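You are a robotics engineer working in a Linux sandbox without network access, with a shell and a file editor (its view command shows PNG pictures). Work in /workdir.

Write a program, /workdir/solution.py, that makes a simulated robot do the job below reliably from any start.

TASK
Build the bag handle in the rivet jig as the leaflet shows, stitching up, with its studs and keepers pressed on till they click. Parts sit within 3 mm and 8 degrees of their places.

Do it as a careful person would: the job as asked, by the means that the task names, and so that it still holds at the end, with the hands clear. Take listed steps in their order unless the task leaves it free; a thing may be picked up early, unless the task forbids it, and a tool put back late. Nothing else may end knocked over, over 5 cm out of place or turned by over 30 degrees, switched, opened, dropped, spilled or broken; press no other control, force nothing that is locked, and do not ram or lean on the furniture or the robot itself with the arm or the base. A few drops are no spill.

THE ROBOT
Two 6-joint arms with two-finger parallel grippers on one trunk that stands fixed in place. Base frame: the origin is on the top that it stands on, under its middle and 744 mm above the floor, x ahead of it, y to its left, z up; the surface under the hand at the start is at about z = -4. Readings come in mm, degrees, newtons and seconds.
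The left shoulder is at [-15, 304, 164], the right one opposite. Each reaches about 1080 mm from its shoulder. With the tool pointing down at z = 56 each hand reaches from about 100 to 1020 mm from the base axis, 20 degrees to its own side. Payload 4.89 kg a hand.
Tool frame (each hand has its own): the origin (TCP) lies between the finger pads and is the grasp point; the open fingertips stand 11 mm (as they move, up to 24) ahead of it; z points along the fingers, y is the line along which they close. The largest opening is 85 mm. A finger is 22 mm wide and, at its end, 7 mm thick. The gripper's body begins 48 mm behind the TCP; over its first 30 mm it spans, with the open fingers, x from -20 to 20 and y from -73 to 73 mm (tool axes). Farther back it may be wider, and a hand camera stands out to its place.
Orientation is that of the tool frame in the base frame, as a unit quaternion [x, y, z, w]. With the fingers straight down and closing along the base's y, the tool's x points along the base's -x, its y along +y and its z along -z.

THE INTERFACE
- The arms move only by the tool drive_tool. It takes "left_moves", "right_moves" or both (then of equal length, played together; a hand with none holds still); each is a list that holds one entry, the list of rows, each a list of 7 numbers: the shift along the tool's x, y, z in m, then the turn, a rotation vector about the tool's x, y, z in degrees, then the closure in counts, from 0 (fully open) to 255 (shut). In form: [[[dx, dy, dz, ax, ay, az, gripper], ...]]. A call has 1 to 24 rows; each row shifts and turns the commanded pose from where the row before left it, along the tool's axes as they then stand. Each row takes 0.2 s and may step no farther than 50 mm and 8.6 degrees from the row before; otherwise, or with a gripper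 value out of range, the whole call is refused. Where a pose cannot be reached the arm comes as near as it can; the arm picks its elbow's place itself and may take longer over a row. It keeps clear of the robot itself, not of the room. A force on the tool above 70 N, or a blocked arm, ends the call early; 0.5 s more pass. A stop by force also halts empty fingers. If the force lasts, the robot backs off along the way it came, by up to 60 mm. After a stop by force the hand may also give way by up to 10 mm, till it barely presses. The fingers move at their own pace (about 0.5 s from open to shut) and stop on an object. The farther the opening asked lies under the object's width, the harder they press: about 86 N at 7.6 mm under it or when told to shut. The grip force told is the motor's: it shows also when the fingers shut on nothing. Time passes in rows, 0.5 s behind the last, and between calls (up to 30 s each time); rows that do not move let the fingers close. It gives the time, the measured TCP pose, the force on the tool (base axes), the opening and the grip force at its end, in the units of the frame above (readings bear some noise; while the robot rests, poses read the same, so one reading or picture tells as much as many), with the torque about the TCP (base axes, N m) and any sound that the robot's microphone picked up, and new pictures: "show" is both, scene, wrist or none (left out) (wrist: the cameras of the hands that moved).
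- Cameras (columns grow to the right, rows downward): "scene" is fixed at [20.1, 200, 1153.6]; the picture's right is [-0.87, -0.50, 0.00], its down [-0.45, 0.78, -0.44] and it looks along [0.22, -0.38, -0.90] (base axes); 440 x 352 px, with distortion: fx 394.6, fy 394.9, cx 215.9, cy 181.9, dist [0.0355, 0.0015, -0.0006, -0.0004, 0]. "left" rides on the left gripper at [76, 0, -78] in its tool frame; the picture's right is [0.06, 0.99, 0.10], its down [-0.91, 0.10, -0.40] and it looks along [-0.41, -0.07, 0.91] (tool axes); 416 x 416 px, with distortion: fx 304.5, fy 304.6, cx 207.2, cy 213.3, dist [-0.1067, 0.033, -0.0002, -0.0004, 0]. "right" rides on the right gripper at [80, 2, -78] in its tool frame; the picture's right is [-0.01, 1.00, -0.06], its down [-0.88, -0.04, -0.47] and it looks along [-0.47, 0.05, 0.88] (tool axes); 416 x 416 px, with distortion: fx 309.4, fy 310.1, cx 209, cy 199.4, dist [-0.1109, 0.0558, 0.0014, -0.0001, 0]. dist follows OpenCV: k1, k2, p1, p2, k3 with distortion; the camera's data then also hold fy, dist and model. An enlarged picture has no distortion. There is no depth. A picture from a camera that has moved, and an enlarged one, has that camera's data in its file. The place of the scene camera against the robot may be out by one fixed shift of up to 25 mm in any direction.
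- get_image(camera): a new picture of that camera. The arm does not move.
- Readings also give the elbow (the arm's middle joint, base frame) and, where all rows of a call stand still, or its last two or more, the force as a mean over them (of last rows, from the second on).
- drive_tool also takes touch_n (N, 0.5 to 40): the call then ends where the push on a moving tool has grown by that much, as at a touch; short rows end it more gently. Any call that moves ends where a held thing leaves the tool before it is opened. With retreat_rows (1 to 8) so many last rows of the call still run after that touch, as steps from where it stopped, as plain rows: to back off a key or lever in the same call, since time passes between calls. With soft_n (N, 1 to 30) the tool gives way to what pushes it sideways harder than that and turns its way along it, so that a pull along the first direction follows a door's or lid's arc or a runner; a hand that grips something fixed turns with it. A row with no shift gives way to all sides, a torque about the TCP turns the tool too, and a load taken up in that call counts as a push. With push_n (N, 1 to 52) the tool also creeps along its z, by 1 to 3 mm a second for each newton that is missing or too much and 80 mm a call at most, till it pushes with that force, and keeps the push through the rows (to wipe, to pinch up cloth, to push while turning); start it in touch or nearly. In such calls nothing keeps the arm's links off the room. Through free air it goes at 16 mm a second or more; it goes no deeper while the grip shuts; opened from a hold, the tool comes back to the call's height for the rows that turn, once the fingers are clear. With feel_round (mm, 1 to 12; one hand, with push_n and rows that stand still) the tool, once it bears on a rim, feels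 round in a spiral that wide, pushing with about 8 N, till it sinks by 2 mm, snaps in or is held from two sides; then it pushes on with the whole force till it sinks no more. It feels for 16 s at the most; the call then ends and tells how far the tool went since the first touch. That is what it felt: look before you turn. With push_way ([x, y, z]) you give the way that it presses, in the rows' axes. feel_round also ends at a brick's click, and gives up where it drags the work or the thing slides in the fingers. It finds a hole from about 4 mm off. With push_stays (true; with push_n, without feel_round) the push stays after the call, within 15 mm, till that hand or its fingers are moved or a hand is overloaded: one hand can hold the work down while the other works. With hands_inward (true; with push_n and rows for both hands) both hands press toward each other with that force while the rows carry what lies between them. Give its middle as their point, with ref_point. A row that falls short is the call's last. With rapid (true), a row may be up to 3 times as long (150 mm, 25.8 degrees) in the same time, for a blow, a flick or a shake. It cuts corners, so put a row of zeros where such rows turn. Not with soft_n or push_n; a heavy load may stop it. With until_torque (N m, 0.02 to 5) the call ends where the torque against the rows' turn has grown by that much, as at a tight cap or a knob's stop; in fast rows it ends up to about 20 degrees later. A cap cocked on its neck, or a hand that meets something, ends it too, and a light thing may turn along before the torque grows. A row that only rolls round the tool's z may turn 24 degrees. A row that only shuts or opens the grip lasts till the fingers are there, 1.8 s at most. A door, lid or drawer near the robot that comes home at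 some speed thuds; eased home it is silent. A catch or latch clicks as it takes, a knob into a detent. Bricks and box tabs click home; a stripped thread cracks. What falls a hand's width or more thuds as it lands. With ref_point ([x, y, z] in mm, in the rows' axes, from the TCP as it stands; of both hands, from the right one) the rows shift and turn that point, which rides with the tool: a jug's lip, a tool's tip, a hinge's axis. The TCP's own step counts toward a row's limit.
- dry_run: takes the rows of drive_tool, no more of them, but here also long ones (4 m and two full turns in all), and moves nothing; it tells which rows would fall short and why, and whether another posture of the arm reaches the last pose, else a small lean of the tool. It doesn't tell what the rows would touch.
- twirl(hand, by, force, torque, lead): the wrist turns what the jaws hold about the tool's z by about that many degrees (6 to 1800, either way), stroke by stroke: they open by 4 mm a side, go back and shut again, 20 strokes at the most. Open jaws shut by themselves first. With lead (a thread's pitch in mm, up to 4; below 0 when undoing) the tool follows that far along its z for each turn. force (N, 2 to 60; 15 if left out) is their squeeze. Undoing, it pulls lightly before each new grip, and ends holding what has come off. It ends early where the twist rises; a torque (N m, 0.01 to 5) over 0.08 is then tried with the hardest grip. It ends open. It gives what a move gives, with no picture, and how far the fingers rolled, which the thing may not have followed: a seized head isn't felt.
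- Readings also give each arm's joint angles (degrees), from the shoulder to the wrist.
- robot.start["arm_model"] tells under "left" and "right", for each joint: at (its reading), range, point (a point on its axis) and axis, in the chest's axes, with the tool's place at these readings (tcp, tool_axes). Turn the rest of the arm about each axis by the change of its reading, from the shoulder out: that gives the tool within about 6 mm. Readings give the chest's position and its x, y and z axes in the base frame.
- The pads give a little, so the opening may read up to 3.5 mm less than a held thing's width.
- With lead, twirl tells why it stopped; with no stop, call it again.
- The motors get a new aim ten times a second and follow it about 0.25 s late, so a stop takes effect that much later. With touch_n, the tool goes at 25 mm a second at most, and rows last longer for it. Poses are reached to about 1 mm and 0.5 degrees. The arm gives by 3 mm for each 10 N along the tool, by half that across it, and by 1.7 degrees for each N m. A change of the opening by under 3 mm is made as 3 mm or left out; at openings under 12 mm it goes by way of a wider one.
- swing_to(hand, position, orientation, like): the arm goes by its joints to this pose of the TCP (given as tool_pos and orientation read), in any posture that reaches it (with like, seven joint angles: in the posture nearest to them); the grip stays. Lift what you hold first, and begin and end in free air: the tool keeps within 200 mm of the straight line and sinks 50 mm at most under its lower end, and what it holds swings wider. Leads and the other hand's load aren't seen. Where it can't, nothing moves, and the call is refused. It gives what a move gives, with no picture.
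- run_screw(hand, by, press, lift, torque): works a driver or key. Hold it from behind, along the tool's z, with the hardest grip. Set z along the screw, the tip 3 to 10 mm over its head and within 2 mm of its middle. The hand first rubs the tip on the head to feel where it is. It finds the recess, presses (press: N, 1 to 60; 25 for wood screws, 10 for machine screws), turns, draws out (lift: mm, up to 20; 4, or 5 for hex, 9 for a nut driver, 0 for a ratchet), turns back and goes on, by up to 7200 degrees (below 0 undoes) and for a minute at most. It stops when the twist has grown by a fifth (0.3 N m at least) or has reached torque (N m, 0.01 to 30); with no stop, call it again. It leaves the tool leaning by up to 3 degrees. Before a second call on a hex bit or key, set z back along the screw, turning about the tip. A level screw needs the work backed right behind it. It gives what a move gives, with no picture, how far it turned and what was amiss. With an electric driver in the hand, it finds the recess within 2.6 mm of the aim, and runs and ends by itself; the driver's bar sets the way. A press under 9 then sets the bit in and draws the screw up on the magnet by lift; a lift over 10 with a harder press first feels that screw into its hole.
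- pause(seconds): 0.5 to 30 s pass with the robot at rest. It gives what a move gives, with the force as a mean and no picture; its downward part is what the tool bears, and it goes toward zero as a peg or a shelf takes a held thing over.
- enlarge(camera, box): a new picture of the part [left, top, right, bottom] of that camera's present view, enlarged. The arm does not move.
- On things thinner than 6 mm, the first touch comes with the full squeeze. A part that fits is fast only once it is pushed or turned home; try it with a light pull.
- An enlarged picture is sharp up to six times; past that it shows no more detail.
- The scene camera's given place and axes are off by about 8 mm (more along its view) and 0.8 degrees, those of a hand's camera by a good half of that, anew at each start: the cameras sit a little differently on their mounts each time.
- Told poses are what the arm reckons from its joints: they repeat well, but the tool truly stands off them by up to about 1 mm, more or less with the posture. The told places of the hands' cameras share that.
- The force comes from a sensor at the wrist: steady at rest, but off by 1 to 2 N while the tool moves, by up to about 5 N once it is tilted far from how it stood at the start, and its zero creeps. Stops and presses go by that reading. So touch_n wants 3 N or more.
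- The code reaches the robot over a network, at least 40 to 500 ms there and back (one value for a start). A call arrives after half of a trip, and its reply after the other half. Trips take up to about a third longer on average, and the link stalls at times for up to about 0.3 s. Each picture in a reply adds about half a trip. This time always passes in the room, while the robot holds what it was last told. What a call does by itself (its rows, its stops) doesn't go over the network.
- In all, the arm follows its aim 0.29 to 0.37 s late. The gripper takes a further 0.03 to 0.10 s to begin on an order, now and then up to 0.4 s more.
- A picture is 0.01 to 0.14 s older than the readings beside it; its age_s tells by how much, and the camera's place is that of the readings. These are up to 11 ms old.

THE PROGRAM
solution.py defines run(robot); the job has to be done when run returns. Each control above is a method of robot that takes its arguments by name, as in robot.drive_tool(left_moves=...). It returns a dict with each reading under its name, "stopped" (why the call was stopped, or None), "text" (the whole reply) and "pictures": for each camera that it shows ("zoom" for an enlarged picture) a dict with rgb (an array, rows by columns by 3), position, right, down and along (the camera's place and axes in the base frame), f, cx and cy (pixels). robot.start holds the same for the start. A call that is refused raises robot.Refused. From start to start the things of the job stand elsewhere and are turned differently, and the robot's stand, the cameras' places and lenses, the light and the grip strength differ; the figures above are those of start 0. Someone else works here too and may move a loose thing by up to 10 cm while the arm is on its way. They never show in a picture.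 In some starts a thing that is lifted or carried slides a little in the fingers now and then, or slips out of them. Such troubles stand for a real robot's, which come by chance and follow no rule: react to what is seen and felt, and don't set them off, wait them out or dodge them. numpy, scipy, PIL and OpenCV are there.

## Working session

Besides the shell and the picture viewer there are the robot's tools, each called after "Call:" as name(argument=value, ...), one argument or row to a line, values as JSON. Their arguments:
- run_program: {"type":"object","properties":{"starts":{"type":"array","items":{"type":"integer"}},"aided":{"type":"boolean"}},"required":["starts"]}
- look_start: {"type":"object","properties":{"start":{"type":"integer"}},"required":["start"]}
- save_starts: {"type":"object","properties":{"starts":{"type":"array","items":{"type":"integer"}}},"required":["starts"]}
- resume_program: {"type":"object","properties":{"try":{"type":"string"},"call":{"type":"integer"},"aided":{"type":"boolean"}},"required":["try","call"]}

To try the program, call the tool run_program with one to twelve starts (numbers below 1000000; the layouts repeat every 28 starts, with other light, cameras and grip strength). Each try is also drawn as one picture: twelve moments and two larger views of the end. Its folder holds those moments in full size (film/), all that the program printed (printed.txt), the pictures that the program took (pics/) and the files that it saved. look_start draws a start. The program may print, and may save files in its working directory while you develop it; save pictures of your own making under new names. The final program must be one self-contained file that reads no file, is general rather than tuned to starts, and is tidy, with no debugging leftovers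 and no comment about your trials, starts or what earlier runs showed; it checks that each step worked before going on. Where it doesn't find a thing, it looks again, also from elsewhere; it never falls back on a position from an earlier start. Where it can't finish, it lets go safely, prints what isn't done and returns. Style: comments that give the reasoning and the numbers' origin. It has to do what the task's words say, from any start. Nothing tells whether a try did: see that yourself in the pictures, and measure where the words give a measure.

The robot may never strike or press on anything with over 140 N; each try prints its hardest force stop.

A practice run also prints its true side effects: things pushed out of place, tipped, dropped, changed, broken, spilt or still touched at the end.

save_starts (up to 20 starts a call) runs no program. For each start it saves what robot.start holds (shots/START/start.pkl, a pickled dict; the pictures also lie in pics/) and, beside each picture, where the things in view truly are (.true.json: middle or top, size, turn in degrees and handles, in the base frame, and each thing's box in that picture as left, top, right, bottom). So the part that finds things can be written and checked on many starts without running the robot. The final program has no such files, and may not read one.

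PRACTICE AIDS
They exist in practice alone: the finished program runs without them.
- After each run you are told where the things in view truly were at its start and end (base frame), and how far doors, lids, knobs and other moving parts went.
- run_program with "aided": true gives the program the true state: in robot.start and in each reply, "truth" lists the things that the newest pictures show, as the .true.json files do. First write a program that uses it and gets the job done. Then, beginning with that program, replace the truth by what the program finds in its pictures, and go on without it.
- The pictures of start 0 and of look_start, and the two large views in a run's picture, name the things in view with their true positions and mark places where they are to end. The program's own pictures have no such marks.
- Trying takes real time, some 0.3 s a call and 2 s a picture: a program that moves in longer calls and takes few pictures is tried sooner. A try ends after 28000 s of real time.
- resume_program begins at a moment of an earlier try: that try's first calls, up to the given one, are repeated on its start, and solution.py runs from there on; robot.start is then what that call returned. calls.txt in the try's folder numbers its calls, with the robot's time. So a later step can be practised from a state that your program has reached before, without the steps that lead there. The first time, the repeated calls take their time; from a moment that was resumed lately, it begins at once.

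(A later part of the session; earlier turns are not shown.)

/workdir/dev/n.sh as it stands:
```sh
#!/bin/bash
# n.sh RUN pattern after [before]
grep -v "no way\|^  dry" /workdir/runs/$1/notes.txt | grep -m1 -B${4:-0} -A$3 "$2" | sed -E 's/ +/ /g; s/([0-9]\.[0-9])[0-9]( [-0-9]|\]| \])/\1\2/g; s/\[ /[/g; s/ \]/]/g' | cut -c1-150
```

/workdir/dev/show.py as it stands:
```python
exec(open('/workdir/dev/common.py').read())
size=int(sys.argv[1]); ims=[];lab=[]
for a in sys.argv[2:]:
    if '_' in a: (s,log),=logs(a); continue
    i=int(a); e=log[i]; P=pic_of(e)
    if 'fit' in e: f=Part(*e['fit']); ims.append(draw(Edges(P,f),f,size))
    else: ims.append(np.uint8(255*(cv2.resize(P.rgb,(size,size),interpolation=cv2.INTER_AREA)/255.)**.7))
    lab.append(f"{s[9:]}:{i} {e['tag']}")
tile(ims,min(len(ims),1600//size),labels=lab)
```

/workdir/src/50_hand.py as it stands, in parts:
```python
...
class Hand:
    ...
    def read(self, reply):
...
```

```bash
cd /workdir && dev/n.sh 043_start207 MISHAP 45 8
```

```text
 >> 339.1 stopped in row 6 (right hand): touch
PLACE post [-0.2 -0.3 0.3] [-0.1 0.2 0.1]
 >> 344.6 the right tool went since the first touch: [-1.1, -0.6, 0.0] | stopped in row 1 (right hand): it sank and bears again, or is held from two s
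 felt [-1.0 -0.7 0.3] [0.1 0.6 0.]
check 51 post [-0.3 0.39 -0.1] turn 0.1 0.14 trust 0.88
hover beige 0.9 [244.1 263.6 14.1] left 0 25 0 (180, 0, 0) t 352.0
inspect 52 beige [243.5 264.5 15.0] [-0.6 0.87 0.9] yaw 0.55 slant 0.0 trust 0.9 0.92 
 grip [0.8 0.3 4.14] w -2.7 0.6 [-0.2 0.8 3.7] [0.6 -0.5 25.5]
MISHAP the beige strip was not gripped as planned [244.3 264.9 40.6] 358.0
view 53 left [350.9 252.9 314.0] 985 t 368.9
view 54 left [144.6 19.4 313.9] 844 t 372.8
hover beige 1.0 [243.5 264.5 14.7] right 0 25 0 (0, 0, 0) t 386.9
inspect 55 beige [244.7 265. 12.2] [1.2 0.4 -2.4] yaw -0.09 slant 0.01 trust 1.0 1.0 stray
 grip [0.3 0.1 0.1] w 0.0 17.5 [0.1 -0.3 0.] [-0.4 0.31 21.5]
held 56 [0.1 0.02 21.7] [0.6 0.01 0.2] [-0.0 0.07 0.0] trust 0.9 0.97 w 26.3
check 57 post [0.0 -0.3 0.04] turn 0.2 0.2 trust 0.83
check 58 post [0.4 0.19 -0.0] turn 0.1 0.12 trust 0.69
check 59 post [-0.5 0.12 0.0] turn 0.1 0.13 trust 0.77
check 60 post [-0.4 -0.4 -0.0] turn 0.1 0.12 trust 0.87
check 61 post [-0.6 -0.4 -0.0] turn 0.1 0.17 trust 0.79
carry beige 0 yaw -0.14 cost 6.9 6.9
held 62 [0.0 0.18 21.8] [-0.1 0.16 0.1] [0. 0.0 -0.0] trust 0.9 0.98 w 26.3
PLACE beige [0.1 -0.1 -0.6] [-0.4 -0.6 0.9]
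check 63 beige [0.6 -0.2 -0.0] turn 0.1 0.04 trust 0.88
hover core 0.95 [291.0 381.6 14.1] right 0 25 0 (0, 0, 0) t 443.9
inspect 64 core [291.4 383.8 11.9] [0.3 2.18 -2.2] yaw 0.68 slant 0.0 trust 1.0 1.0 
 grip [-0.3 0.0 0.11] w 0.0 16.7 [-0.2 0. 0.1] [0.3 -0.0 21.5]
held 65 [-0.0 -0.1 21.6] [-0.3 -0.1 0.14] [-0.0 -0.4 0.06] trust 0.9 0.94 w 26.3
 >> 453.6 stopped in row 6 (right hand): the held thing left the tool
MISHAP the core strip slipped out of the fingers [318.9 263.8 93.] 453.6
view 66 left [188.2 224.6 248.4] 1055 t 467.8
view 67 left [523.1 180.6 323.6] 889 t 471.6
hover core 1.0 [318.9 263.9 14.7] left 0 25 0 (180, 0, 0) t 475.0
inspect 68 core [311.5 303.5 17.9] [-7.3 39.6 3.2] yaw 2.79 slant 1.52 trust 0.0 0.94 stray
hover core 0.94 [311.5 303.5 17.9] left 0 25 0 (180, 0, 0) t 477.5
inspect 69 core [311.8 303.7 18.1] [0.2 0.17 0.1] yaw 0.07 slant 1.52 trust 0.9 0.95 stray
 grip [0.5 -0.6 1.31] w 0.0 16.2 [0.3 0.9 2.4] [0.9 0.1 22.7]
held 70 [0.4 0.05 23.2] [-0.5 0.04 0.5] [0. 0.4 0.3] trust 0.8 0.87 w 26.3
carry core 0 yaw -179.33 cost 1.0 1.04
held 71 [0.7 0.1 23.3] [0.3 0.05 0.0] [-0.0 0.3 0.0] trust 0.8 0.83 w 26.3
PLACE core [0.1 0.05 0.1] [-0.2 1.3 2.8]
check 72 core [-0.6 -0.4 0.0] turn 0.5 0.57 trust 0.83
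hover tab 0.96 [186.8 -395.2 14.1] left 7.7 59.5 0 (270, 16, 0) t 513.7
inspect 73 tab [187.6 -396.0 14.0] [0.8 -0.8 -0.0] yaw -4.21 slant 0.01 trust 0.8 0.85 
 grip [0.4 -0.1 1.15] w 0.9 16.3 [-0.3 0.6 -0.4] [3.1 -8.2 19.4]
 >> 521.3 stopped in row 3 (left hand): the held thing left the tool
MISHAP the ring tab slipped out of the fingers [196.6 -404. 97.6] 521.3
view 74 right [292.6 -394.4 181.5] 1101 t 536.6
view 75 right [202.5 -326.3 224.5] 1052 t 541.1
hover tab 1.0 [194.5 -395.8 14.7] left -8 25 0 (0, 8, -8) t 557.7
inspect 76 tab [208.5 -428.8 15.5] [13.9 -33.0 0.87] yaw 163.55 slant 9.08 trust 0.0 0.42 stray
hover tab 0.95 [250.9 -406.9 14.1] left 7.7 59.5 0 (270, 0, 0) t 562.9
inspect 77 tab [249.8 -412.0 14.8] [-1.1 -5.1 0.72] yaw -7.4 slant 0.0 trust 0.8 0.86 
 grip [-0.5 -0.0 0.96] w 0.9 20.4 [0.6 0.8 1.7] [0.5 -8.1 17.0]
```

```bash
cd /workdir && dev/n.sh 043_start207 "inspect 77" 75 0; ls runs/043_start207 runs/043_start207/film
```

```text
inspect 77 tab [249.8 -412.0 14.8] [-1.1 -5.1 0.72] yaw -7.4 slant 0.0 trust 0.8 0.86 
 grip [-0.5 -0.0 0.96] w 0.9 20.4 [0.6 0.8 1.7] [0.5 -8.1 17.0]
 >> 575.9 stopped in row 24 (left hand): touch
set down tab [250.5 -412.2 14.8] 0.1 0 575.9
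hover tab 1.0 [250.5 -412.2 14.7] left 7.7 59.5 0 (270, 0, 0) t 579.7
inspect 78 tab [249.7 -411.8 13.9] [-0.7 0.45 -0.7] yaw -1.65 slant 0.0 trust 0.8 0.84 stray
 grip [0.0 0.48 0.6] w 0.9 16.3 [0.7 0.5 1.5] [0.0 -7.6 16.7]
 >> 593.9 stopped in row 24 (left hand): touch
set down tab [249.3 -412.2 14.3] 0.1 0 593.9
hover tab 1.0 [249.3 -412.2 14.3] left 7.7 59.5 0 (270, 0, 0) t 597.7
inspect 79 tab [250. -411.8 14.1] [0.6 0.36 -0.2] yaw -1.53 slant 0.0 trust 0.8 0.89 stray
 grip [1.1 -0.3 -0.1] w 0.9 16.8 [0.1 0.9 1.4] [-1.1 -8.3 15.9]
 >> 612.6 stopped in row 24 (left hand): touch
set down tab [248.0 -411.4 14.5] 0.5 0 612.6
hover tab 1.0 [248.0 -411.4 14.5] left 7.7 59.5 0 (270, 0, 0) t 616.4
inspect 80 tab [249.0 -410.8 13.9] [1. 0.6 -0.5] yaw -1.99 slant 0.0 trust 0.6 0.68 stray
 grip [0.2 0.82 0.3] w 1.2 19.8 [0.7 0.7 0.4] [-0.0 -7.3 16.3]
 >> 631.0 stopped in row 24 (left hand): touch
set down tab [249.0 -410.2 14.0] 0.3 0 631.0
hover tab 1.0 [249.0 -410.2 13.9] left 7.7 59.5 0 (270, 0, 0) t 634.8
inspect 81 tab [250.1 -410.2 14.0] [1.0 0.03 0.0] yaw 1.52 slant 0.0 trust 0.8 0.89 stray
 grip [-0.1 -0.5 -0.0] w 0.9 21.2 [0. 0.3 -0.4] [-0.0 -8.7 15.9]
 >> 649.2 stopped in row 24 (left hand): touch
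set down tab [251.0 -411.0 14.3] 0.5 0 649.2
hover tab 1.0 [251.0 -411.0 14.2] left 7.7 59.5 0 (270, 0, 0) t 653.0
inspect 82 tab [250.4 -410.5 14.1] [-0.5 0.5 -0.1] yaw -1.09 slant 0.0 trust 0.8 0.89 stray
 grip [-0.1 -0.0 0.08] w 0.9 16.4 [-0.2 -0.1 -0.5] [0.1 -8.2 16.1]
 >> 667.3 stopped in row 24 (left hand): touch
set down tab [250.8 -411.3 14.0] 0.3 0 667.3
hover tab 1.0 [250.8 -411.3 14.0] left 7.7 59.5 0 (270, 0, 0) t 671.1
inspect 83 tab [251.1 -411.0 14.2] [0.2 0.35 0.2] yaw -0.87 slant 0.0 trust 0.9 0.91 stray
 grip [-0.3 -1.1 0.7] w 0.9 16.7 [-0.3 0.9 2.3] [0.0 -9.2 16.8]
 >> 685.4 stopped in row 24 (left hand): touch
set down tab [251.8 -410.6 14.2] 0.4 0 685.4
hover tab 1.0 [251.8 -410.6 14.2] left 7.7 59.5 0 (270, 0, 0) t 689.2
inspect 84 tab [251.2 -410.1 14.2] [-0.5 0.45 -0.0] yaw -0.57 slant 0.0 trust 0.9 0.9 stray
 grip [0.3 -0.1 0.2] w 0.9 16.5 [0.3 0.7 -0.8] [-0.3 -8.3 16.2]
 >> 703.3 stopped in row 24 (left hand): touch
set down tab [251.4 -410.9 14.3] 0.4 0 703.3
hover tab 1.0 [251.4 -410.9 14.3] left 7.7 59.5 0 (270, 0, 0) t 707.1
inspect 85 tab [251.5 -410.5 13.8] [0.0 0.42 -0.5] yaw -0.37 slant 0.48 trust 0.7 0.9 stray
 grip [-0.2 0.12 0.3] w 0.9 16.3 [0.8 0.7 0.2] [0.2 -8.1 16.3]
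 >> 722.0 stopped in row 24 (left hand): touch
set down tab [252.4 -410.4 13.1] 0.7 0 722.0
hover tab 1.0 [252.4 -410.5 13.1] left 7.7 59.5 0 (270, 0, 0) t 725.8
inspect 86 tab [252.0 -409.7 14.3] [-0.4 0.77 1.2] yaw -1.23 slant 0.0 trust 0.8 0.89 stray
 grip [-0.2 0.55 0.5] w 0.9 16.7 [0.5 -0.3 1.2] [0.2 -7.5 16.6]
 >> 740.1 stopped in row 24 (left hand): touch
set down tab [252.5 -410.5 14.2] 0.5 0 740.1
runs/043_start207:
calls.txt
film
film.png
log.pkl
notes.txt
pics
printed.txt
solution.py
trace.pkl

runs/043_start207/film:
00_0s.png
01_26s.png
02_66s.png
03_92s.png
04_118s.png
05_180s.png
06_233s.png
07_335s.png
08_415s.png
09_514s.png
10_703s.png
11_755s.png
```

```bash
cd /workdir && python3 dev/show.py 400 043_start207 73 74 75 76 77 86; sed -n 78,165p src/70_find.py
```

```text
                 if trust > 0.5 and not (of and overlap(of, part))]
        return np.vstack(self.in_the_way + [part.balls() for part in (*loose, *self.built.values())])

    # -- sightings

    def paint_out_jig(self, view):
        """Give the jig and the handle the table's colour, so that only what lies on them shows."""
        def under(*bodies):
            return view.lay(np.float32(view.picture.cover(bodies))) > 0.5

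        built = self.built.values()
        covered = under(*self.jig.fittings(), *(part.box() for part in built if not part.kind.holes),
                        *(part.at(RING) for part in built if part.name == "tab"))
        foreign = np.zeros_like(covered)
        for slab in reversed(self.slabs()):
            top = under(slab[1::2]) & view.seen & ~ndimage.binary_dilation(covered)
            if self.upset and top.any():
                # Shade only darkens a face; a thing on it is brighter or of another tint.
                change = view.colours - np.median(view.colours[top], 0)
                foreign |= top & ((change[..., 0] > 0.4) | (np.abs(change[..., 1:]).max(2) > 0.22))
            covered |= under(slab)
        foreign = ndimage.binary_dilation(ndimage.binary_opening(foreign, np.ones((3, 3))))
        view.colours[ndimage.binary_dilation(covered, iterations=2) & ~foreign] = wood_colour(view)

    def scan(self, picture):
        """Note the parts that a picture shows."""
        place = self.place
        spotters = [(spot_leather, REST_HEIGHT, 3.0), (spot_metal, 0, 1.5)]
        if self.missing and self.missing.name == "black":
            spotters.append((spot_overturned, 0, 1.5))
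        for spot, foot, grain in spotters:
            view = place.table_view(picture, place.table + max(foot + 3, 7), grain)
            if view.seen.sum() > 400:
                self.paint_out_jig(view)
                for name, middle, yaw, trust in spot(view, place.scale):
                    level = max(place.table + foot, *self.ground([middle]))
                    self.add(Part(name, at_height(middle, level), turn("z", yaw), place.scale, trust))

    def add(self, part):
        """Note a sighting, with a trust that allows for where such a part is to be expected."""
        def twin(other):
            return other.name == part.name and overlap(other, part)

        if self.missing and self.missing.name == part.name:  # a fallen part is harder to spot
            part.trust **= 1 - 0.5 * math.exp(-(apart(part.p, self.missing.p) / 150) ** 2)
        if part.trust < 0.15:
            return
        near = max(np.ptp(part.box(), axis=0).max() / 3, 20)
        let_downs = sum(twin(other) and apart(other.p, part.p) < near for other in self.refuted)
        part.trust *= 0.5 ** (let_downs + 1.5 * on_robot(part.p))
        twins = list(filter(twin, self.sightings))
        if part.trust >= max([other.trust for other in twins] + [0.1]):
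            self.sightings = [other for other in self.sightings if other not in twins] + [part]
            if self.upset and self.strays.issuperset(twins):
                self.strays.add(part)

    def expect(self, part):
        """Note where a part should have come to rest. It is the next of its kind to be taken."""
        settled = part.turned(turn("z", part.yaw) @ turn("y", part.lie))
        ground = self.ground([settled.middle()])[0] + REST_HEIGHT * bool(part.kind.holes)
        settled = settled.moved((settled.foot().clip(self.jig.table, ground) - settled.foot()) * UP)
        settled.trust = 1.0
        self.sightings.append(settled)
        self.strays.add(settled)

    def forget(self, part):
        """Strike out what was sighted at a part's place, but not the parts that lie on or under it."""
        self.sightings = [other for other in self.sightings if not overlap(other, part)
                          or bool(other.kind.holes) != bool(part.kind.holes) and other.trust > 0.7]

    def likely(self, name):
        """Sightings of one kind as (trust, part), the likeliest first."""
        leather = [part for part in self.sightings if part.kind.holes and part.trust > 0.6]
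        rated = []
        for part in self.sightings:
            if part.name == name:
                # Rails, rings and holes pass for small parts, and a piece of the core for a tab.
                doubtful = any(other.kind.holes > part.kind.holes
                               and flat_gap(other.balls(), part.balls()) < 8 for other in leather)
                rated.append((part.trust * (0.5 if doubtful else 1), part))
        return sorted(rated, key=lambda pair: -pair[0])

    # -- searching

    def focus_on(self, point, spread):
        """Begin a new search, which starts within `spread` of the point and widens as it goes on."""
        self.focus, self.spread, self.least_trust = point, spread, 0.6
        self.looks = np.zeros(len(self.cells))
```

View /workdir/out/a.png

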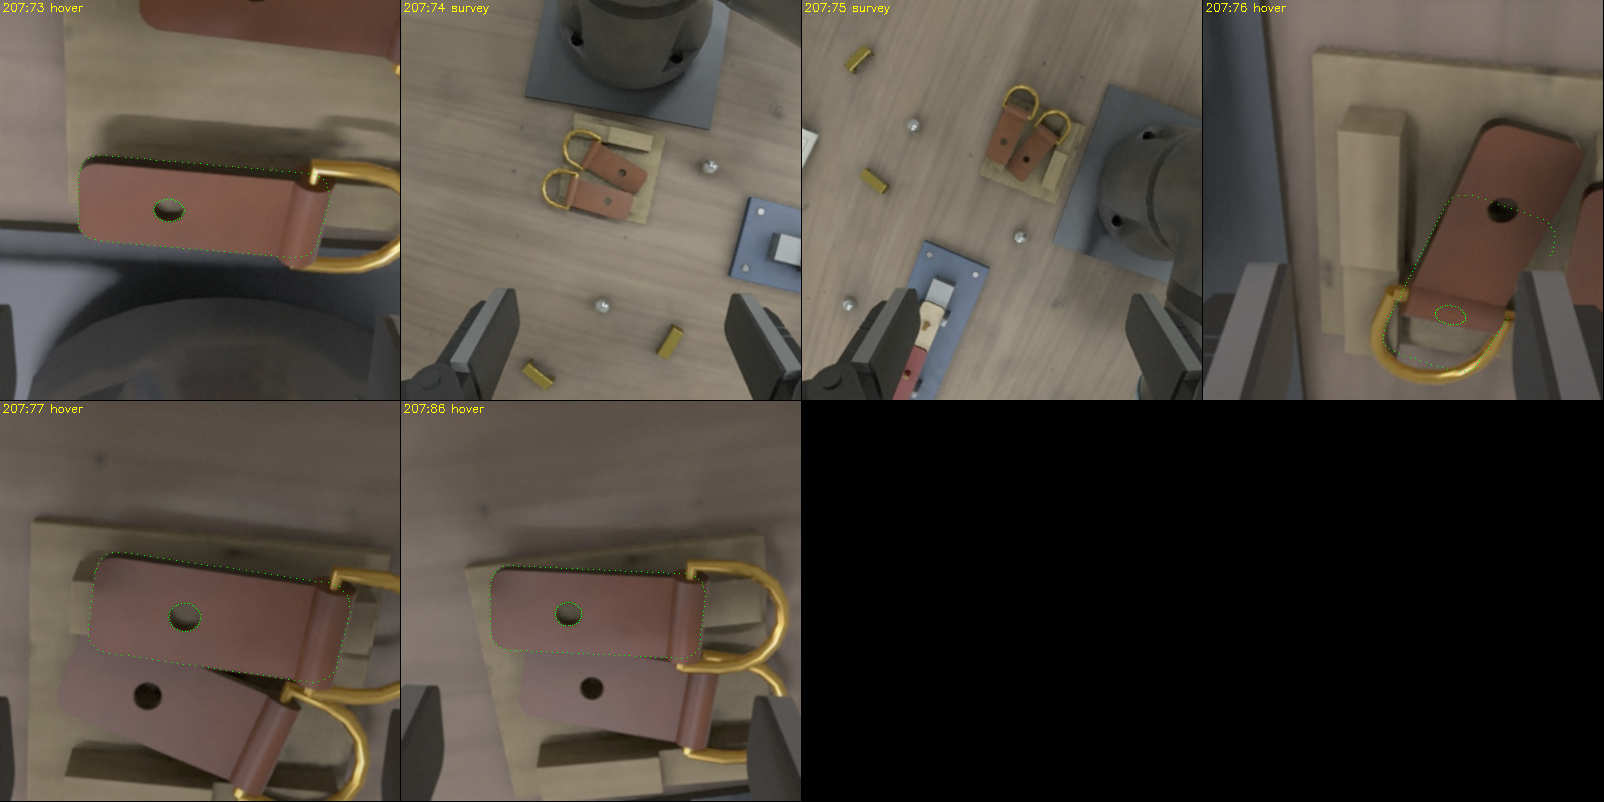

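View /workdir/runs/043_start207/film/10_703s.png

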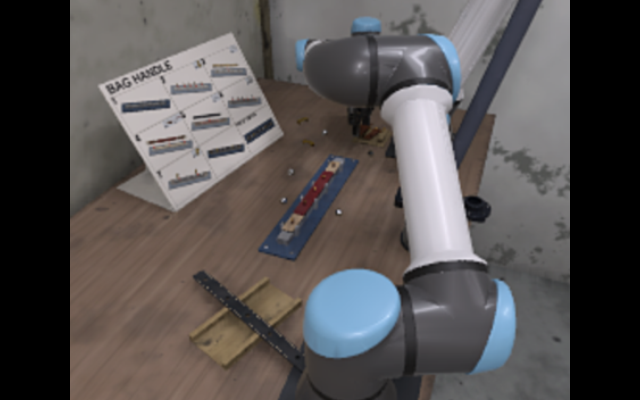

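```bash
cd /workdir && grep -c . runs/043_start208/notes.txt; grep MISHAP runs/043_start208/notes.txt | cut -c1-130; dev/n.sh 043_start208 "MISHAP the dome" 40 6
```

```text
510
MISHAP the rivet post was not gripped as planned [ 432.8 -397.3   19.8] 184.1
MISHAP the rivet post was not gripped as planned [ 430.9 -399.6   19.5] 220.1
MISHAP the rivet post was not gripped as planned [ 432.2 -396.1   19.2] 252.5
MISHAP the rivet post was not gripped as planned [ 430.3 -399.6   19.3] 287.7
MISHAP the rivet post slipped out of the fingers [ 431.9 -397.6   86.3] 314.0
MISHAP the rivet post was not gripped as planned [ 433.1 -397.9   20.1] 340.1
MISHAP the rivet post slipped out of the fingers [ 433.3 -394.2   27.4] 368.8
MISHAP the rivet post was not gripped as planned [ 369.2 -154.1   19.8] 437.4
MISHAP the rivet post was not gripped as planned [ 621.1 -343.    19.4] 504.1
MISHAP the rivet post was not gripped as planned [ 621.7 -340.    19.7] 522.7
MISHAP the rivet post was not gripped as planned [ 617.1 -343.4   19.1] 548.4
MISHAP the rivet post was not gripped as planned [ 619.8 -336.9   19.4] 574.7
MISHAP the rivet post slipped out of the fingers [ 613.8 -337.2   86.3] 601.8
MISHAP the rivet post was not gripped as planned [435.7  67.4  19.7] 680.6
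MISHAP the rivet post was not gripped as planned [435.   64.7  19.6] 710.2
MISHAP the rivet post was not gripped as planned [ 197.6 -206.    20.6] 778.5
MISHAP the rivet post was not gripped as planned [ 195.5 -204.9   20.8] 805.6
MISHAP the beige strip slipped out of the fingers [415.9 371.3 345.2] 913.9
MISHAP the dome stud slipped out of the fingers [475.4 113.9 187.8] 1232.2
MISHAP the dome stud slipped out of the fingers [431.4  66.3  70.8] 1337.1
MISHAP the dome stud slipped out of the fingers [428.9  67.   83.3] 1411.6
MISHAP the dome stud was not gripped as planned [429.6  65.7  16.1] 1469.0
MISHAP the dome stud did not click on [ 293.5 -203.2   99.1] 1588.6
MISHAP the dome stud was not gripped as planned [154.3 -96.4  16. ] 1677.1
MISHAP the dome stud could not be got between the fingers [ 326.7 -218.9   42. ] 1868.4
MISHAP the dome stud could not be got between the fingers [ 339.2 -229.5   37.8] 1901.5
MISHAP the dome stud could not be got between the fingers [ 328.5 -218.2   46.5] 1941.6
MISHAP the dome stud could not be got between the fingers [ 325.2 -212.4   46. ] 1967.0
MISHAP the dome stud could not be got between the fingers [ 299.2 -195.4   57.8] 2012.5
MISHAP the dome stud could not be got between the fingers [ 333.3 -247.7   43.7] 2038.6
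MISHAP the dome stud could not be got between the fingers [ 315.5 -223.2   46.2] 2072.1
MISHAP the dome stud could not be got between the fingers [ 330.9 -224.1   43.2] 2101.8
MISHAP the dome stud could not be got between the fingers [ 328.2 -218.5   45.3] 2171.3
MISHAP the dome stud could not be got between the fingers [ 328.1 -220.1   45.9] 2205.7
MISHAP the dome stud could not be got between the fingers [ 328.3 -219.1   42.2] 2241.3
MISHAP the dome stud could not be got between the fingers [419.4  66.9  27.4] 2379.9
PLACE black [0.1 0.46 0.8] [-0.5 -0.4 0.8]
check 140 black [0.5 -0.0 2.36] turn 1.2 1.24 trust 0.71
hover stud 1.0 [465.1 -316.6 -8.0] left 0 15 0 (80, 0, 0) t 1195.2
inspect 141 stud [465.3 -317.1 -8.0] [0.2 -0.5 0.01] yaw 0.0 slant 0.0 trust 1.0 1.17 
 grip [0.2 1.03 0.3] w -0.1 4.6 [-0.5 -0.3 0.2] [-0.8 -0.7 24.9]
held 142 [-0.6 -0.2 24.8] [0.2 -0.2 -0.0] [0. 0.0 -0.] trust 0.8 0.85 w 14.1
MISHAP the dome stud slipped out of the fingers [475.4 113.9 187.8] 1232.2
 >> 1233.4 heard: thud
view 143 left [467.1 146.6 131.0] 1252 t 1238.1
view 144 left [423.7 172.8 203.3] 1211 t 1240.3
hover stud 1.0 [475.9 113.6 -8.0] left 0 15 0 (100, 0, 0) t 1243.9
inspect 145 stud [498.8 96.7 1.82] [22.8 -16.8 9.87] yaw -73.48 slant 120.67 trust 0.1 0.58 stray
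hover stud 0.58 [498.8 96.7 1.82] left 0 15 -7 (180, 32, -14) t 1252.7
inspect 146 stud [484.2 77.9 2.71] [-14.5 -18.8 0.9] yaw -139.67 slant 120.71 trust 0.3 1.3 stray
hover stud 1.3 [484.2 77.9 2.71] left 0 14 -7 (320, 0, 0) t 1261.6
inspect 147 stud [485.7 77.7 2.78] [1.4 -0.2 0.06] yaw -0.55 slant 120.71 trust 1.0 1.2 stray
 grip [-0.1 -0.3 0.49] w 2.5 20.7 [-0.2 -0.1 0.] [-5.1 -1.5 14.5]
 >> 1280.0 stopped in row 21 (left hand): touch
set down stud [427.8 64.6 2.77] 120.4 108 1280.0
hover stud 1.0 [427.7 64.6 1.77] left 0 15 0 (0, 0, 0) t 1289.8
inspect 148 stud [428.8 64.0 1.95] [1.0 -0.5 0.18] yaw 2.03 slant 120.0 trust 1.0 1.24 stray
 grip [0.0 -0.5 0.35] w -0.1 6.0 [-0.1 0.1 0.1] [2.6 0.5 14.9]
 >> 1312.0 stopped in row 21 (left hand): touch
set down stud [427.8 63.9 1.96] 120.1 108 1312.0
hover stud 1.0 [427.8 63.9 1.77] left 0 15 0 (0, 0, 0) t 1319.9
inspect 149 stud [427.1 63.7 2.9] [-0.7 -0.2 1.18] yaw -0.0 slant 120.36 trust 1.0 1.3 stray
 grip [0.2 0.1 0.39] w -0.1 4.1 [-0.2 -0.4 0.4] [3.2 0.03 14.4]
MISHAP the dome stud slipped out of the fingers [431.4 66.3 70.8] 1337.1
view 150 left [484.8 44.1 168.1] 1230 t 1344.2
view 151 left [454.7 16.3 210.4] 1196 t 1346.5
hover stud 1.0 [428.7 64.2 1.77] left 0 15 0 (0, 0, 0) t 1355.2
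inspect 152 stud [435.5 95.6 -8.0] [6.7 31.4 -9.8] yaw 0.0 slant 0.0 trust -0.6 -0.1 stray
hover stud 1.0 [393.2 27.8 -8.0] left 0 15 0 (200, 0, 0) t 1359.2
inspect 153 stud [389.4 26.1 -0.8] [-3.9 -1.6 7.17] yaw -160.21 slant 89.78 trust 0.5 1.2 stray
hover stud 1.2 [389.4 26.1 -0.8] left 0 15 0 (0, 0, 0) t 1366.0
inspect 154 stud [389.5 26.0 -0.9] [0.1 -0.1 -0.0] yaw 0.21 slant 89.77 trust 1.0 1.24 stray
 grip [-0.2 -0.2 0.25] w -0.1 5.6 [-0.2 -0.3 0.4] [3.0 0.16 17.7]
 >> 1388.5 stopped in row 21 (left hand): touch
set down stud [426.2 65.4 -1.2] 89.7 108 1388.5
hover stud 1.0 [426.2 65.4 -0.9] left 0 15 0 (0, 0, 0) t 1396.1
inspect 155 stud [425.7 65.5 -0.9] [-0.5 0.1 -0.0] yaw 0.15 slant 90.0 trust 1.0 1.15 stray
 grip [-0.0 -0.7 -0.3] w -0.1 4.7 [0.1 -0.2 0.] [2.9 0.68 17.1]
MISHAP the dome stud slipped out of the fingers [428.9 67. 83.3] 1411.6
view 156 left [446.4 49. 168.7] 1245 t 1416.5
view 157 left [399.3 97.3 191.5] 1216 t 1420.2
hover stud 1.0 [426.0 66.0 -0.9] left 0 15 0 (0, 0, 0) t 1426.7
inspect 158 stud [425.3 68.0 -0.9] [-0.7 2.05 -0.] yaw -0.36 slant 90.0 trust 0.9 1.12 stray
```

```bash
cd /workdir && cat src/50_hand.py; grep "  grip" runs/043_start208/notes.txt | sed -E 's/ +/ /g' | cut -c1-60 | head -40
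```

```text
# ---------------------------------------------------------------------------------------------
# Moving a hand
# ---------------------------------------------------------------------------------------------
WIDE_OPEN = 85.0
HOLDING = 4.0  # the grip force reads 15 N or more on a part or when shut, else under 1 N
ROW_SHIFT, ROW_TURN, ROWS_PER_CALL = 45.0, 8.0, 24  # a little under the interface's limits
TRAVEL_FLOOR = 58.0  # above all that lies on the table: the finished handle ends below z = 52
ROOMY = 36.0  # from this clearance of the ball model on, the robot never refuses a pose
TIGHT = 8.0  # and below this one a pose is not even asked for
OVER_LEAFLET = 335.0  # TCP height that clears the leaflet (at most 290 mm tall) wherever it is
# Where an idle arm waits (swing, reach, wrist height): folded over its foot or, to let the other
# hand at a part beside that foot, drawn up slim with its shoulder turned away.
RESTS = [(25, 300, OVER_LEAFLET + TOOL_LENGTH),
         *((swing, 200, 860) for swing in (0, 60, -60, 100, -100, 140, -140))]


@functools.lru_cache
def gripper_balls(opening):
    """The gripper's body (first seven balls), fingers, cable plug and camera, in the tool frame."""
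    half, tip = opening / 2, fingertip(opening)
    finger = np.array([[0, half + 4, tip - 12, 12], [0, half + 10, tip - 40, 16],
                       [0, 38 + half / 3, -55, 22]])
    return np.vstack([rods(((0, 0, -250), (0, 0, -85), 40, 7)), finger, finger * (1, -1, 1, 1),
                      [[-35, 0, -88, 20], [80, 0, -85, 24]]])


class Hand:
    """One arm with its gripper and camera."""

    def __init__(self, robot, name):
        self.robot, self.name, self.sign = robot, name, 1 if name == "left" else -1
        self.other = None
        self.jig = None
        self.hold(None)
        self.snapped = False  # whether the microphone has heard a part snap on
        self.camera_error = np.zeros(6)
        self.grey = None  # the colour in which its camera shows the jig's steel bar
        self.asked_opening = WIDE_OPEN
        self.read(robot.start)
        self.obstacles = []  # convex bodies, each as the equations of its faces
        self.blocked = []  # places at which the hand has met something unforeseen
        self.visited = []  # the poses from which it has set out since it last rested
        self.lens = robot.start["pictures"][name]
        first = Picture(self, self.lens)
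        self.camera_place = self.R.T @ (first.told_place - self.p)
        self.camera_axes = self.R.T @ first.told_axes
        self.rests = [Posture(self.sign, [*rest, 0, 90, 0]) for rest in RESTS]
        for rest in self.rests:
            rest.body = self.body(rest)

    def call(self, control, **arguments):
        reply = getattr(self.robot, control)(**arguments)
        TRUTH[0] = reply.get("truth")
        self.snapped |= "snap" in (reply.get("heard") or "")
        return reply

    def read(self, reply):
        self.reply = reply
        self.p = np.array(reply[self.name + "_tool_pos"], float)
        self.R = Rotation.from_quat(reply[self.name + "_orientation"]).as_matrix()
        self.force = np.array(reply[self.name + "_contact_force"], float)
        self.opening = reply[self.name + "_width"]
        self.gripping = reply[self.name + "_grip_force"] > HOLDING and self.opening > 2
        self.now = self.posture(self.p, self.R)
        self.now.body = self.body(self.now)

    def hold(self, part):
        """Note what the fingers hold, as a part in the tool frame."""
        self.held, self.load = part, part.balls() if part else np.zeros((0, 4))

    # -- clearance

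    def fence(self, obstacles):
        """Keep off these bodies from now on, and give up the rests to which they bar the way."""
        self.obstacles = obstacles
        self.rests[2:] = [rest for rest in self.rests[2:] if all(
            self.clearance(posture, None) >= ROOMY
            for posture in self.leg(self.rests[1].numbers, rest.numbers))]

    def balls(self, posture, opening=None):
        """Balls round the wrist, gripper, camera and load."""
        tool = np.vstack([gripper_balls(round(opening or self.opening)), self.load])
        tool[:, :3] = tool[:, :3] @ posture.R.T + posture.p
        return np.vstack([tool, posture.outer])

    def posture(self, p, R):
        return Posture.of(self.sign, p, R)

    def body(self, posture, opening=None):
        return np.vstack([posture.inner, posture.middle, self.balls(posture, opening)])

    def clearance(self, posture, other, opening=None):
        """Least distance from itself, the obstacles and the other arm (in a posture, if given)."""
        if not posture.valid or any(np.linalg.norm(posture.p - p) < 40 for p in self.blocked):
            return -np.inf
        hand = self.balls(posture, opening)
        arm = np.vstack([hand, posture.middle])
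        # The mast and the obstacles are drawn generously, so they need less room.
        gaps = [gap(hand, posture.inner), gap(hand[7:-9], posture.middle), gap(arm, MAST) + 20]
        for faces in self.obstacles:
            outside = (arm[:, :3] @ faces[:, :3].T + faces[:, 3]).max(1)
            gaps.append((outside - arm[:, 3]).min() + 10)
        if other:
            gaps.append(gap(np.vstack([arm, posture.inner]), other.body))
        return min(gaps)

    def at_ease(self, posture, other):
        return self.clearance(posture, other) > ROOMY and self.lowest(posture) > TRAVEL_FLOOR

    # -- paths

    def leg(self, start, end):
        """Postures from one set of numbers to another, some 25 mm or 7 degrees apart."""
        change = end - start
        arc = np.radians(change[0]) * np.hypot(max(start[1], end[1]), WRIST_SIDE)
        count = int(max(np.linalg.norm([arc, *change[1:3]]) / 25, np.abs(change[3:]).sum() / 7)) + 1
        return (Posture(self.sign, start + change * (i + 1) / count) for i in range(count))

    def route(self, p, R):
        """Poses that lead to (p, R) through free air, or None: direct, lifted or drawn in."""
        start, end, other = self.now, self.posture(p, R), self.other.now
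        if self.clearance(end, other) < TIGHT:
            return None
        need = min(ROOMY, max(self.clearance(start, other), 0), self.clearance(end, other)) - 3
        floor = min(TRAVEL_FLOOR, self.lowest(start), self.lowest(end)) - 3
        a, b = start.numbers, end.numbers
        top = max(a[2], b[2]) + 20

        def via(numbers, height, reach=None, swing=None):
            return np.r_[swing or numbers[0], reach or numbers[1], height, numbers[3:]]

        def detours():
            yield []
            yield [via((a + b) / 2, top + 20)]
            yield [via(a, top), via(b, top)]
            for height, reach in [*itertools.product((top, 450, 620), (380, 300, 480)), (800, 200)]:
                yield [via((a + b) / 2, height, reach)]
                for swing in (None, (a[0] + b[0]) / 2, -25):  # where the wrist does its turning
                    yield [via(a, height, reach, swing), via(b, height, reach, swing)]
                yield [via(a, height), via(a, height, reach), via(b, height, reach), via(b, height)]

        for detour in detours():
            stops, path = [a, *detour, b], []
            for posture in itertools.chain(*map(self.leg, stops, stops[1:])):
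                leaving_limit = not (start.valid or posture.valid) and len(path) < 4
                if self.lowest(posture) < floor \
                        or self.clearance(posture, other) < need and not leaving_limit:
                    break
                path.append((posture.p, posture.R))
            else:
                return path
        return None

    def lowest(self, posture):
        balls = self.balls(posture)
        return (balls[:, 2] - balls[:, 3]).min()

    def rows(self, poses, shift=ROW_SHIFT, swing=ROW_TURN):
        """The interface's rows from the present pose through the given ones."""
        rows, p, R = [], self.p, self.R
        for index, (next_p, next_R) in enumerate(poses):
            if index + 1 < len(poses) and np.linalg.norm(poses[index + 1][0] - p) < shift \
                    and angle_between(R, poses[index + 1][1]) < swing:
                continue
            spin = Rotation.from_matrix(R.T @ next_R).as_rotvec(degrees=True)
            count = int(max(np.linalg.norm(next_p - p) / shift, np.linalg.norm(spin) / swing)) + 1
            for _ in range(count):
                rows.append((np.r_[R.T @ (next_p - p) / 1000, spin] / count).tolist())
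                R = R @ Rotation.from_rotvec(spin / count, degrees=True).as_matrix()
            p = next_p
        return rows

    def feasible(self, poses, last=()):
        """Whether the robot itself agrees to the poses (thinned to fit one call) and `last`."""
        picks = np.unique(np.linspace(0, len(poses) - 1, 20 - len(last)).round().astype(int))
        rows, p, R = [], self.p, self.R
        for next_p, next_R in [poses[i] for i in picks] + list(last):
            spin = Rotation.from_matrix(R.T @ next_R).as_rotvec(degrees=True)
            rows.append([*map(float, np.r_[R.T @ (next_p - p) / 1000, spin]), 128.0])
            p, R = next_p, next_R
        try:
            verdict = self.call("dry_run", **{self.name + "_moves": [rows]})["text"]
        except self.robot.Refused:  # a way too long to be checked
            return False
        if "fall short" in verdict: note("  dry", len(rows), verdict[:150].replace("\n", " "))
        return "fall short" not in verdict

    # -- moves

    def drive(self, poses, shift=ROW_SHIFT, opening=None, rest=0, **options):
        """Go through the poses, then stand for `rest` rows. Returns why it stopped, or None."""
        if opening is not None:
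            self.asked_opening = opening
        counts = float(np.clip(255 * (1 - self.asked_opening / WIDE_OPEN), 0, 255))
        rows = [row + [counts] for row in self.rows(poses, shift) + [[0.0] * 6] * rest]
        for first in range(0, len(rows), ROWS_PER_CALL):
            moves = {self.name + "_moves": [rows[first:first + ROWS_PER_CALL]]}
            self.read(self.call("drive_tool", **moves, **options))
            odd(self, moves, options)
            if self.held and not self.gripping:
                lost = self.held.moved(self.p, self.R)
                self.hold(None)
                raise Mishap(lost, "slipped out of the fingers")
            if self.reply["stopped"]:
                break
        return self.reply["stopped"]

    def travel(self, p, R, opening=None, then=()):
        """Go to a pose through free air, if there is a way and the poses `then` can follow."""
        path = self.route(p, R)
        if path is None or not self.feasible(path, then):
            note("  no way", self.name, p, "route" if path is None else "dry run")
            return False
        path.insert(0, (self.p, self.R))
        self.visited.append(path[0])
        # A load goes at half speed, as one would carry a small loose thing.
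        stopped = self.drive(path[1:], ROW_SHIFT / (1.8 if self.held else 1), opening, rest=1)
        if stopped or np.linalg.norm(self.p - p) > 8:
            note("travel off", self.name, stopped, self.p - p)
        if stopped:  # back along the way that is known to be free
            reached = np.argmin([np.linalg.norm(self.p - place) for place, _ in path])
            met = self.p
            self.drive(path[reached::-1], rest=1)
            if np.linalg.norm(self.p - met) > 60:
                self.blocked.append(met)
        return not stopped and np.linalg.norm(self.p - p) < 15

    def go_to_any(self, poses, room=ROOMY, opening=None):
        """Go to the first of the poses that has the room and a way to it."""
        return any(self.clearance(self.posture(p, R), self.other.now, opening) >= room
                   and self.travel(p, R, opening) for p, R in poses)

    def go_to_rest(self, rest):
        there = (np.linalg.norm(self.p - rest.p) < 20 and angle_between(self.R, rest.R) < 10
                 or gap(rest.body, self.other.now.body) >= ROOMY and self.travel(rest.p, rest.R))
        if there:
            self.visited = []
        return there

    def withdraw(self):
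        """Go to the first rest; out of a cramped corner, by the way that led into it."""
        return self.go_to_rest(self.rests[0]) or any(
            self.travel(p + max(TRAVEL_FLOOR - self.lowest(self.posture(p, R)), 0) * UP, R)
            and self.go_to_rest(self.rests[0]) for p, R in self.visited[:-6:-1])

    def park(self, rest=None):
        """Go to a rest. If the arms are in each other's way, they withdraw in turn."""
        rest = rest or self.rests[0]
        return rest is self.now or self.go_to_rest(rest) or any(
            hand.withdraw() and self.go_to_rest(rest) for hand in (self.other, self, self.other))

    def trouble(self, poses, opening=None):
        """How awkward the poses are (0: not at all), and where the other arm had best be."""
        postures = [self.posture(p, R) for p, R in poses]
        own = min(self.clearance(posture, None, opening) for posture in postures)
        if own < TIGHT:
            return np.inf, None
        body, options = np.vstack([self.body(posture, opening) for posture in postures]), []
        for bother, rest in zip([0, 5, *range(12, 30)], [self.other.now, *self.other.rests]):
            room = min(own, gap(body, rest.body))
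            options.append((bother + 2 * max(ROOMY + 4 - room, 0) if room >= TIGHT else np.inf, rest))
            if room >= min(own, ROOMY + 4):
                break
        cost, rest = min(options, key=lambda option: option[0])
        # Keep the wrist's last joint near its middle, and spare it needless turning.
        roll, present = postures[0].numbers[5], self.now.numbers[5]
        return cost + abs(roll - present) / 40 + abs(roll) / 60 + max(abs(roll) - 150, 0), rest

    def squeeze(self, opening):
        """Move only the fingers."""
        self.drive([], opening=opening, rest=1)

    def press(self, force, rows, **options):
        """Bear straight down, however the hand leans."""
        self.drive([], rest=rows, push_n=force, push_way=(-UP @ self.R).tolist(), **options)

    def rise(self, height, pace=ROW_SHIFT):
        return self.drive([(self.p + height * UP, self.R)], shift=pace)

    def back_off(self, distance, pace):
        """Draw the fingers back along their own length."""
        return self.drive([(self.p - distance * self.R[:, 2], self.R)], shift=pace)

    # -- camera

    def preview(self, p=None, R=None):
        """The geometry of the picture that the camera would take from a pose."""
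        p, R = self.p if p is None else p, self.R if R is None else R
        right, down, along = (R @ self.camera_axes).T
        picture = Picture(self, dict(self.lens, position=p + R @ self.camera_place,
                                     right=right, down=down, along=along))
        picture.tool_p, picture.tool_R = p, R
        return picture

    def snap(self):
        return Picture(self, self.call("get_image", camera=self.name)["pictures"][self.name])

    def zoom(self, points):
        """An enlarged picture of the square round the points, six times at the most."""
        pixels, size = self.preview().project(points), self.lens["rgb"].shape[0]
        low, high = pixels.min(0).clip(0, size), pixels.max(0).clip(0, size)
        side = int(np.clip((high - low).max(), size / 6, size))
        left, top = map(int, ((low + high - side) / 2).clip(0, size - side))
        reply = self.call("enlarge", camera=self.name, box=[left, top, left + side, top + side])
        return Picture(self, reply["pictures"]["zoom"])

    def camera_at(self, place, R):
        """The TCP position that brings the camera to a place."""
        return np.asarray(place, float) - R @ self.camera_place


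 grip [ 0.2 -0.05 0.25] w 0.18 3.4 [0. 0.4 0.4] [ 4.29 -0.2 
 grip [-0.25 -0.59 -0.03] w 0.18 3.3 [0.1 0.3 0.4] [ 4.35 0.
 grip [-0.44 -0.38 -0.34] w 0.18 3.6 [-0.2 0.1 0.6] [ 3.51 0
 grip [ 0.79 0.04 -0.23] w 0.18 3.3 [-0.3 0.3 0.3] [ 4.1 -0.
 grip [ 0.43 0.47 -0.03] w 0.18 4.8 [0.2 0.3 0.3] [ 4.01 -0.
 grip [ 0.21 -0.08 0.57] w 0.18 2.3 [-0.3 0.6 0.3] [ 4.3 -0.
 grip [-0.19 -0.47 -0. ] w 0.18 4.7 [-0.2 0.1 0.6] [ 3.75 0.
 grip [-0.07 -0.35 -0.65] w 0.18 5.4 [-0.1 0.4 0.6] [ 4.31 -
 grip [ 0.12 -0.15 0.26] w 0.18 3.2 [-0.2 -0.2 0.6] [ 3.98 0
 grip [ 0.81 -0.09 -0.32] w 0.18 6.0 [-0.4 0.3 0.4] [ 4.86 0
 grip [ 0.3 -0.1 -0.11] w 0.18 3.3 [-0.2 -0.5 1. ] [ 4.32 -0
 grip [0.07 0.11 0.17] w 0.18 2.8 [ 0. -0.3 0.3] [ 3.97 -0.0
 grip [-0.94 0.67 -0.41] w 0.18 3.8 [-0.3 0. 0.6] [ 3.41 0.7
 grip [ 0.02 0.41 -0.1 ] w 0.18 3.2 [-0.5 -0.4 0.8] [ 4.26 -
 grip [-0.22 -0.19 -0.4 ] w 0.18 4.2 [-0.3 -0.4 0.8] [ 4.03 
 grip [0.5 0.05 0.92] w 0.18 5.6 [-0.2 -0.1 0.4] [ 4.44 0.28
 grip [0.31 0.7 0.1 ] w 0.18 3.6 [-0.3 0. -0.3] [ 4.11 -0.78
 grip [ 0.05 -0.71 0.12] w 0.18 3.1 [-0.2 0.1 0.2] [ 4.57 0.
 grip [-0.54 0.62 0.3 ] w 0.18 5.8 [-0.3 -0.5 0.5] [ 4.74 -0
 grip [ 0.12 -0.51 -0.2 ] w 0.18 3.7 [ 0. 0.2 -0.2] [ 2.1 0.
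 grip [ 0.27 -0.24 0. ] w 0.18 2.8 [-0.2 0. 0.4] [ 2.53 0.18
 grip [ 0.04 -0.32 -0.21] w 0.18 4.5 [-0.4 -0.2 0.4] [ 2.62 
 grip [-0.41 -0.15 -0.23] w 0.21 5.4 [0.3 0. 0. ] [-0.37 0.0
 grip [ 0.09 -0.21 0.89] w 0.21 5.7 [0.2 0.3 2.8] [95.35 0.2
 grip [ 0.56 -0.04 -0.66] w 0.21 5.3 [ 0. -0.3 0.3] [71.75 -
 grip [-0.05 -0.41 1.66] w 0.21 20.1 [-0.8 0.9 2.4] [-7.22 -
 grip [-0.11 0.4 -0.23] w 0.21 4.6 [-0.5 0.6 0.3] [-8.07 0.0
 grip [-0.14 0.54 -0.47] w 0.21 20.2 [-0.3 -0.3 0.3] [ 0.18 
 grip [0.24 1.03 0.35] w -0.18 4.6 [-0.5 -0.3 0.2] [-0.81 -0
 grip [-0.17 -0.31 0.49] w 2.58 20.7 [-0.2 -0.1 0. ] [-5.11 
 grip [ 0.06 -0.51 0.35] w -0.18 6.0 [-0.1 0.1 0.1] [ 2.61 0
 grip [0.2 0.14 0.39] w -0.18 4.1 [-0.2 -0.4 0.4] [ 3.25 0.0
 grip [-0.23 -0.26 0.25] w -0.18 5.6 [-0.2 -0.3 0.4] [ 3.03 
 grip [-0.07 -0.79 -0.35] w -0.18 4.7 [ 0.1 -0.2 0. ] [ 2.97
 grip [-0.27 0.62 0.55] w -0.18 4.5 [-0.5 0.6 -0.6] [ 3.3 -0
 grip [-0.03 -0.59 -0.45] w -0.18 4.0 [ 0.4 -0.4 0.2] [ 3.1 
 grip [-0.07 0.07 0.1 ] w 1.62 20.4 [0. 0.8 0.4] [-0.01 0.07
 grip [-0.06 -0.51 0.24] w -0.18 5.5 [-0.3 -0.6 0.1] [ 0.27 
 grip [ 0.42 -0.5 -0.56] w -0.18 4.0 [-0.3 -0.1 0.3] [ 0.65 
 grip [ 0.07 -0.31 0.04] w -0.18 5.8 [-0.7 -0.8 0.5] [ 0.01 
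```

```bash
cd /workdir && cat src/15_debug.py; cat > dev/st4.py <<'E'
import glob,re,sys,numpy as np
for d in sorted(glob.glob('/workdir/runs/03[3-9]*')+glob.glob('/workdir/runs/04*')):
    try: t=open(d+'/notes.txt').read()
    except: continue
    f=[float(x) for x in re.findall(r'  grip \[.*?\] w \S+ (\S+)',t)]
    f=np.array([x for x in f if x>1.5])
    if len(f): print(d.split('/')[-1][:4]+d.split('start')[-1], np.percentile(f,[0,50,100]).round(0).astype(int).tolist(), end='; ')
E
python3 dev/st4.py
```

```text
import pickle, time
np.set_printoptions(precision=2, suppress=True, linewidth=200)
LOG = []
RINGS = []
TRUTH = [None]
QUIET = False
NOTES = []
def note(*a):
    line = ' '.join(str(round(float(x), 2) if isinstance(x, (float, np.floating)) else x) for x in a)
    NOTES.append(line)
    if not QUIET: print(line)


def keep(tag, picture, **more):
    right, down, along = picture.told_axes.T
    data = dict(rgb=picture.rgb, position=picture.told_place, right=right, down=down, along=along, f=picture.focal[0], fy=picture.focal[1], cx=picture.middle[0] + .5, cy=picture.middle[1] + .5, dist=picture.dist)
    hand = picture.hand
    LOG.append(dict(tag=tag, hand=hand.name, data=data, p=picture.tool_p, R=picture.tool_R, opening=picture.opening, error=hand.camera_error.copy(), grey=hand.grey, jig=None if hand.jig is None else hand.jig.numbers, other=(hand.other.p, hand.other.R), t=hand.reply["t"], truth=TRUTH[-1], **more))
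    return picture


TRACE = []
def odd(hand, rows, options):
    TRACE.append(dict(t=hand.reply["t"], hand=hand.name, rows=rows, options=options, p=hand.p, R=hand.R, force=hand.force, opening=hand.opening, stopped=hand.reply["stopped"], held=hand.held and hand.held.name, grip=hand.reply[hand.name + "_grip_force"]))
    lines = [l for l in hand.reply["text"].split("\n") if not l.startswith(("t:", "left_", "right_", "chest ", "left joints", "right joints", "head pan", "stops so far", "hardest press"))]
    lines = [l.replace("the force on the tool changed by as much as was asked", "touch").split("; the commanded")[0] for l in lines]
    if lines: note("   >>", round(hand.reply["t"], 1), " | ".join(lines)[:260])


033_0 [14, 21, 25]; 033_1 [14, 20, 78]; 033_14 [40, 40, 41]; 033_15 [15, 19, 64]; 033_17 [16, 18, 61]; 033_18 [16, 18, 26]; 033_19 [12, 17, 29]; 033_20 [12, 16, 65]; 033_21 [19, 26, 65]; 033_22 [17, 21, 43]; 033_23 [16, 19, 37]; 033_9 [16, 24, 61]; 034_14 [16, 20, 41]; 034_22 [17, 21, 43]; 034_23 [17, 19, 37]; 034_24 [18, 18, 46]; 034_25 [13, 20, 27]; 034_26 [2, 25, 63]; 035_2 [17, 24, 62]; 035_26 [18, 25, 63]; 035_3 [19, 20, 48]; 035_5 [24, 28, 92]; 036_10 [15, 25, 89]; 036_13 [19, 36, 37]; 036_16 [19, 29, 71]; 036_9 [17, 24, 61]; 037_13 [19, 19, 20]; 037_16 [21, 28, 30]; 038_10 [20, 26, 90]; 038_13 [19, 36, 37]; 038_16 [20, 28, 71]; 038_9 [16, 24, 60]; 039_10 [17, 26, 90]; 039_13 [17, 20, 37]; 039_16 [20, 28, 71]; 039_4 [17, 18, 42]; 040_200 [16, 18, 58]; 040_201 [16, 17, 42]; 040_202 [20, 27, 67]; 040_203 [14, 18, 23]; 040_204 [7, 18, 42]; 040_205 [19, 27, 69]; 043_205 [20, 27, 70]; 043_206 [16, 22, 76]; 043_207 [16, 17, 42]; 043_208 [2, 5, 21]; 043_209 [16, 17, 56]; 043_210 [18, 19, 30]; 043_211 [16, 17, 53]; 043_212 [19, 20, 40]; 
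```

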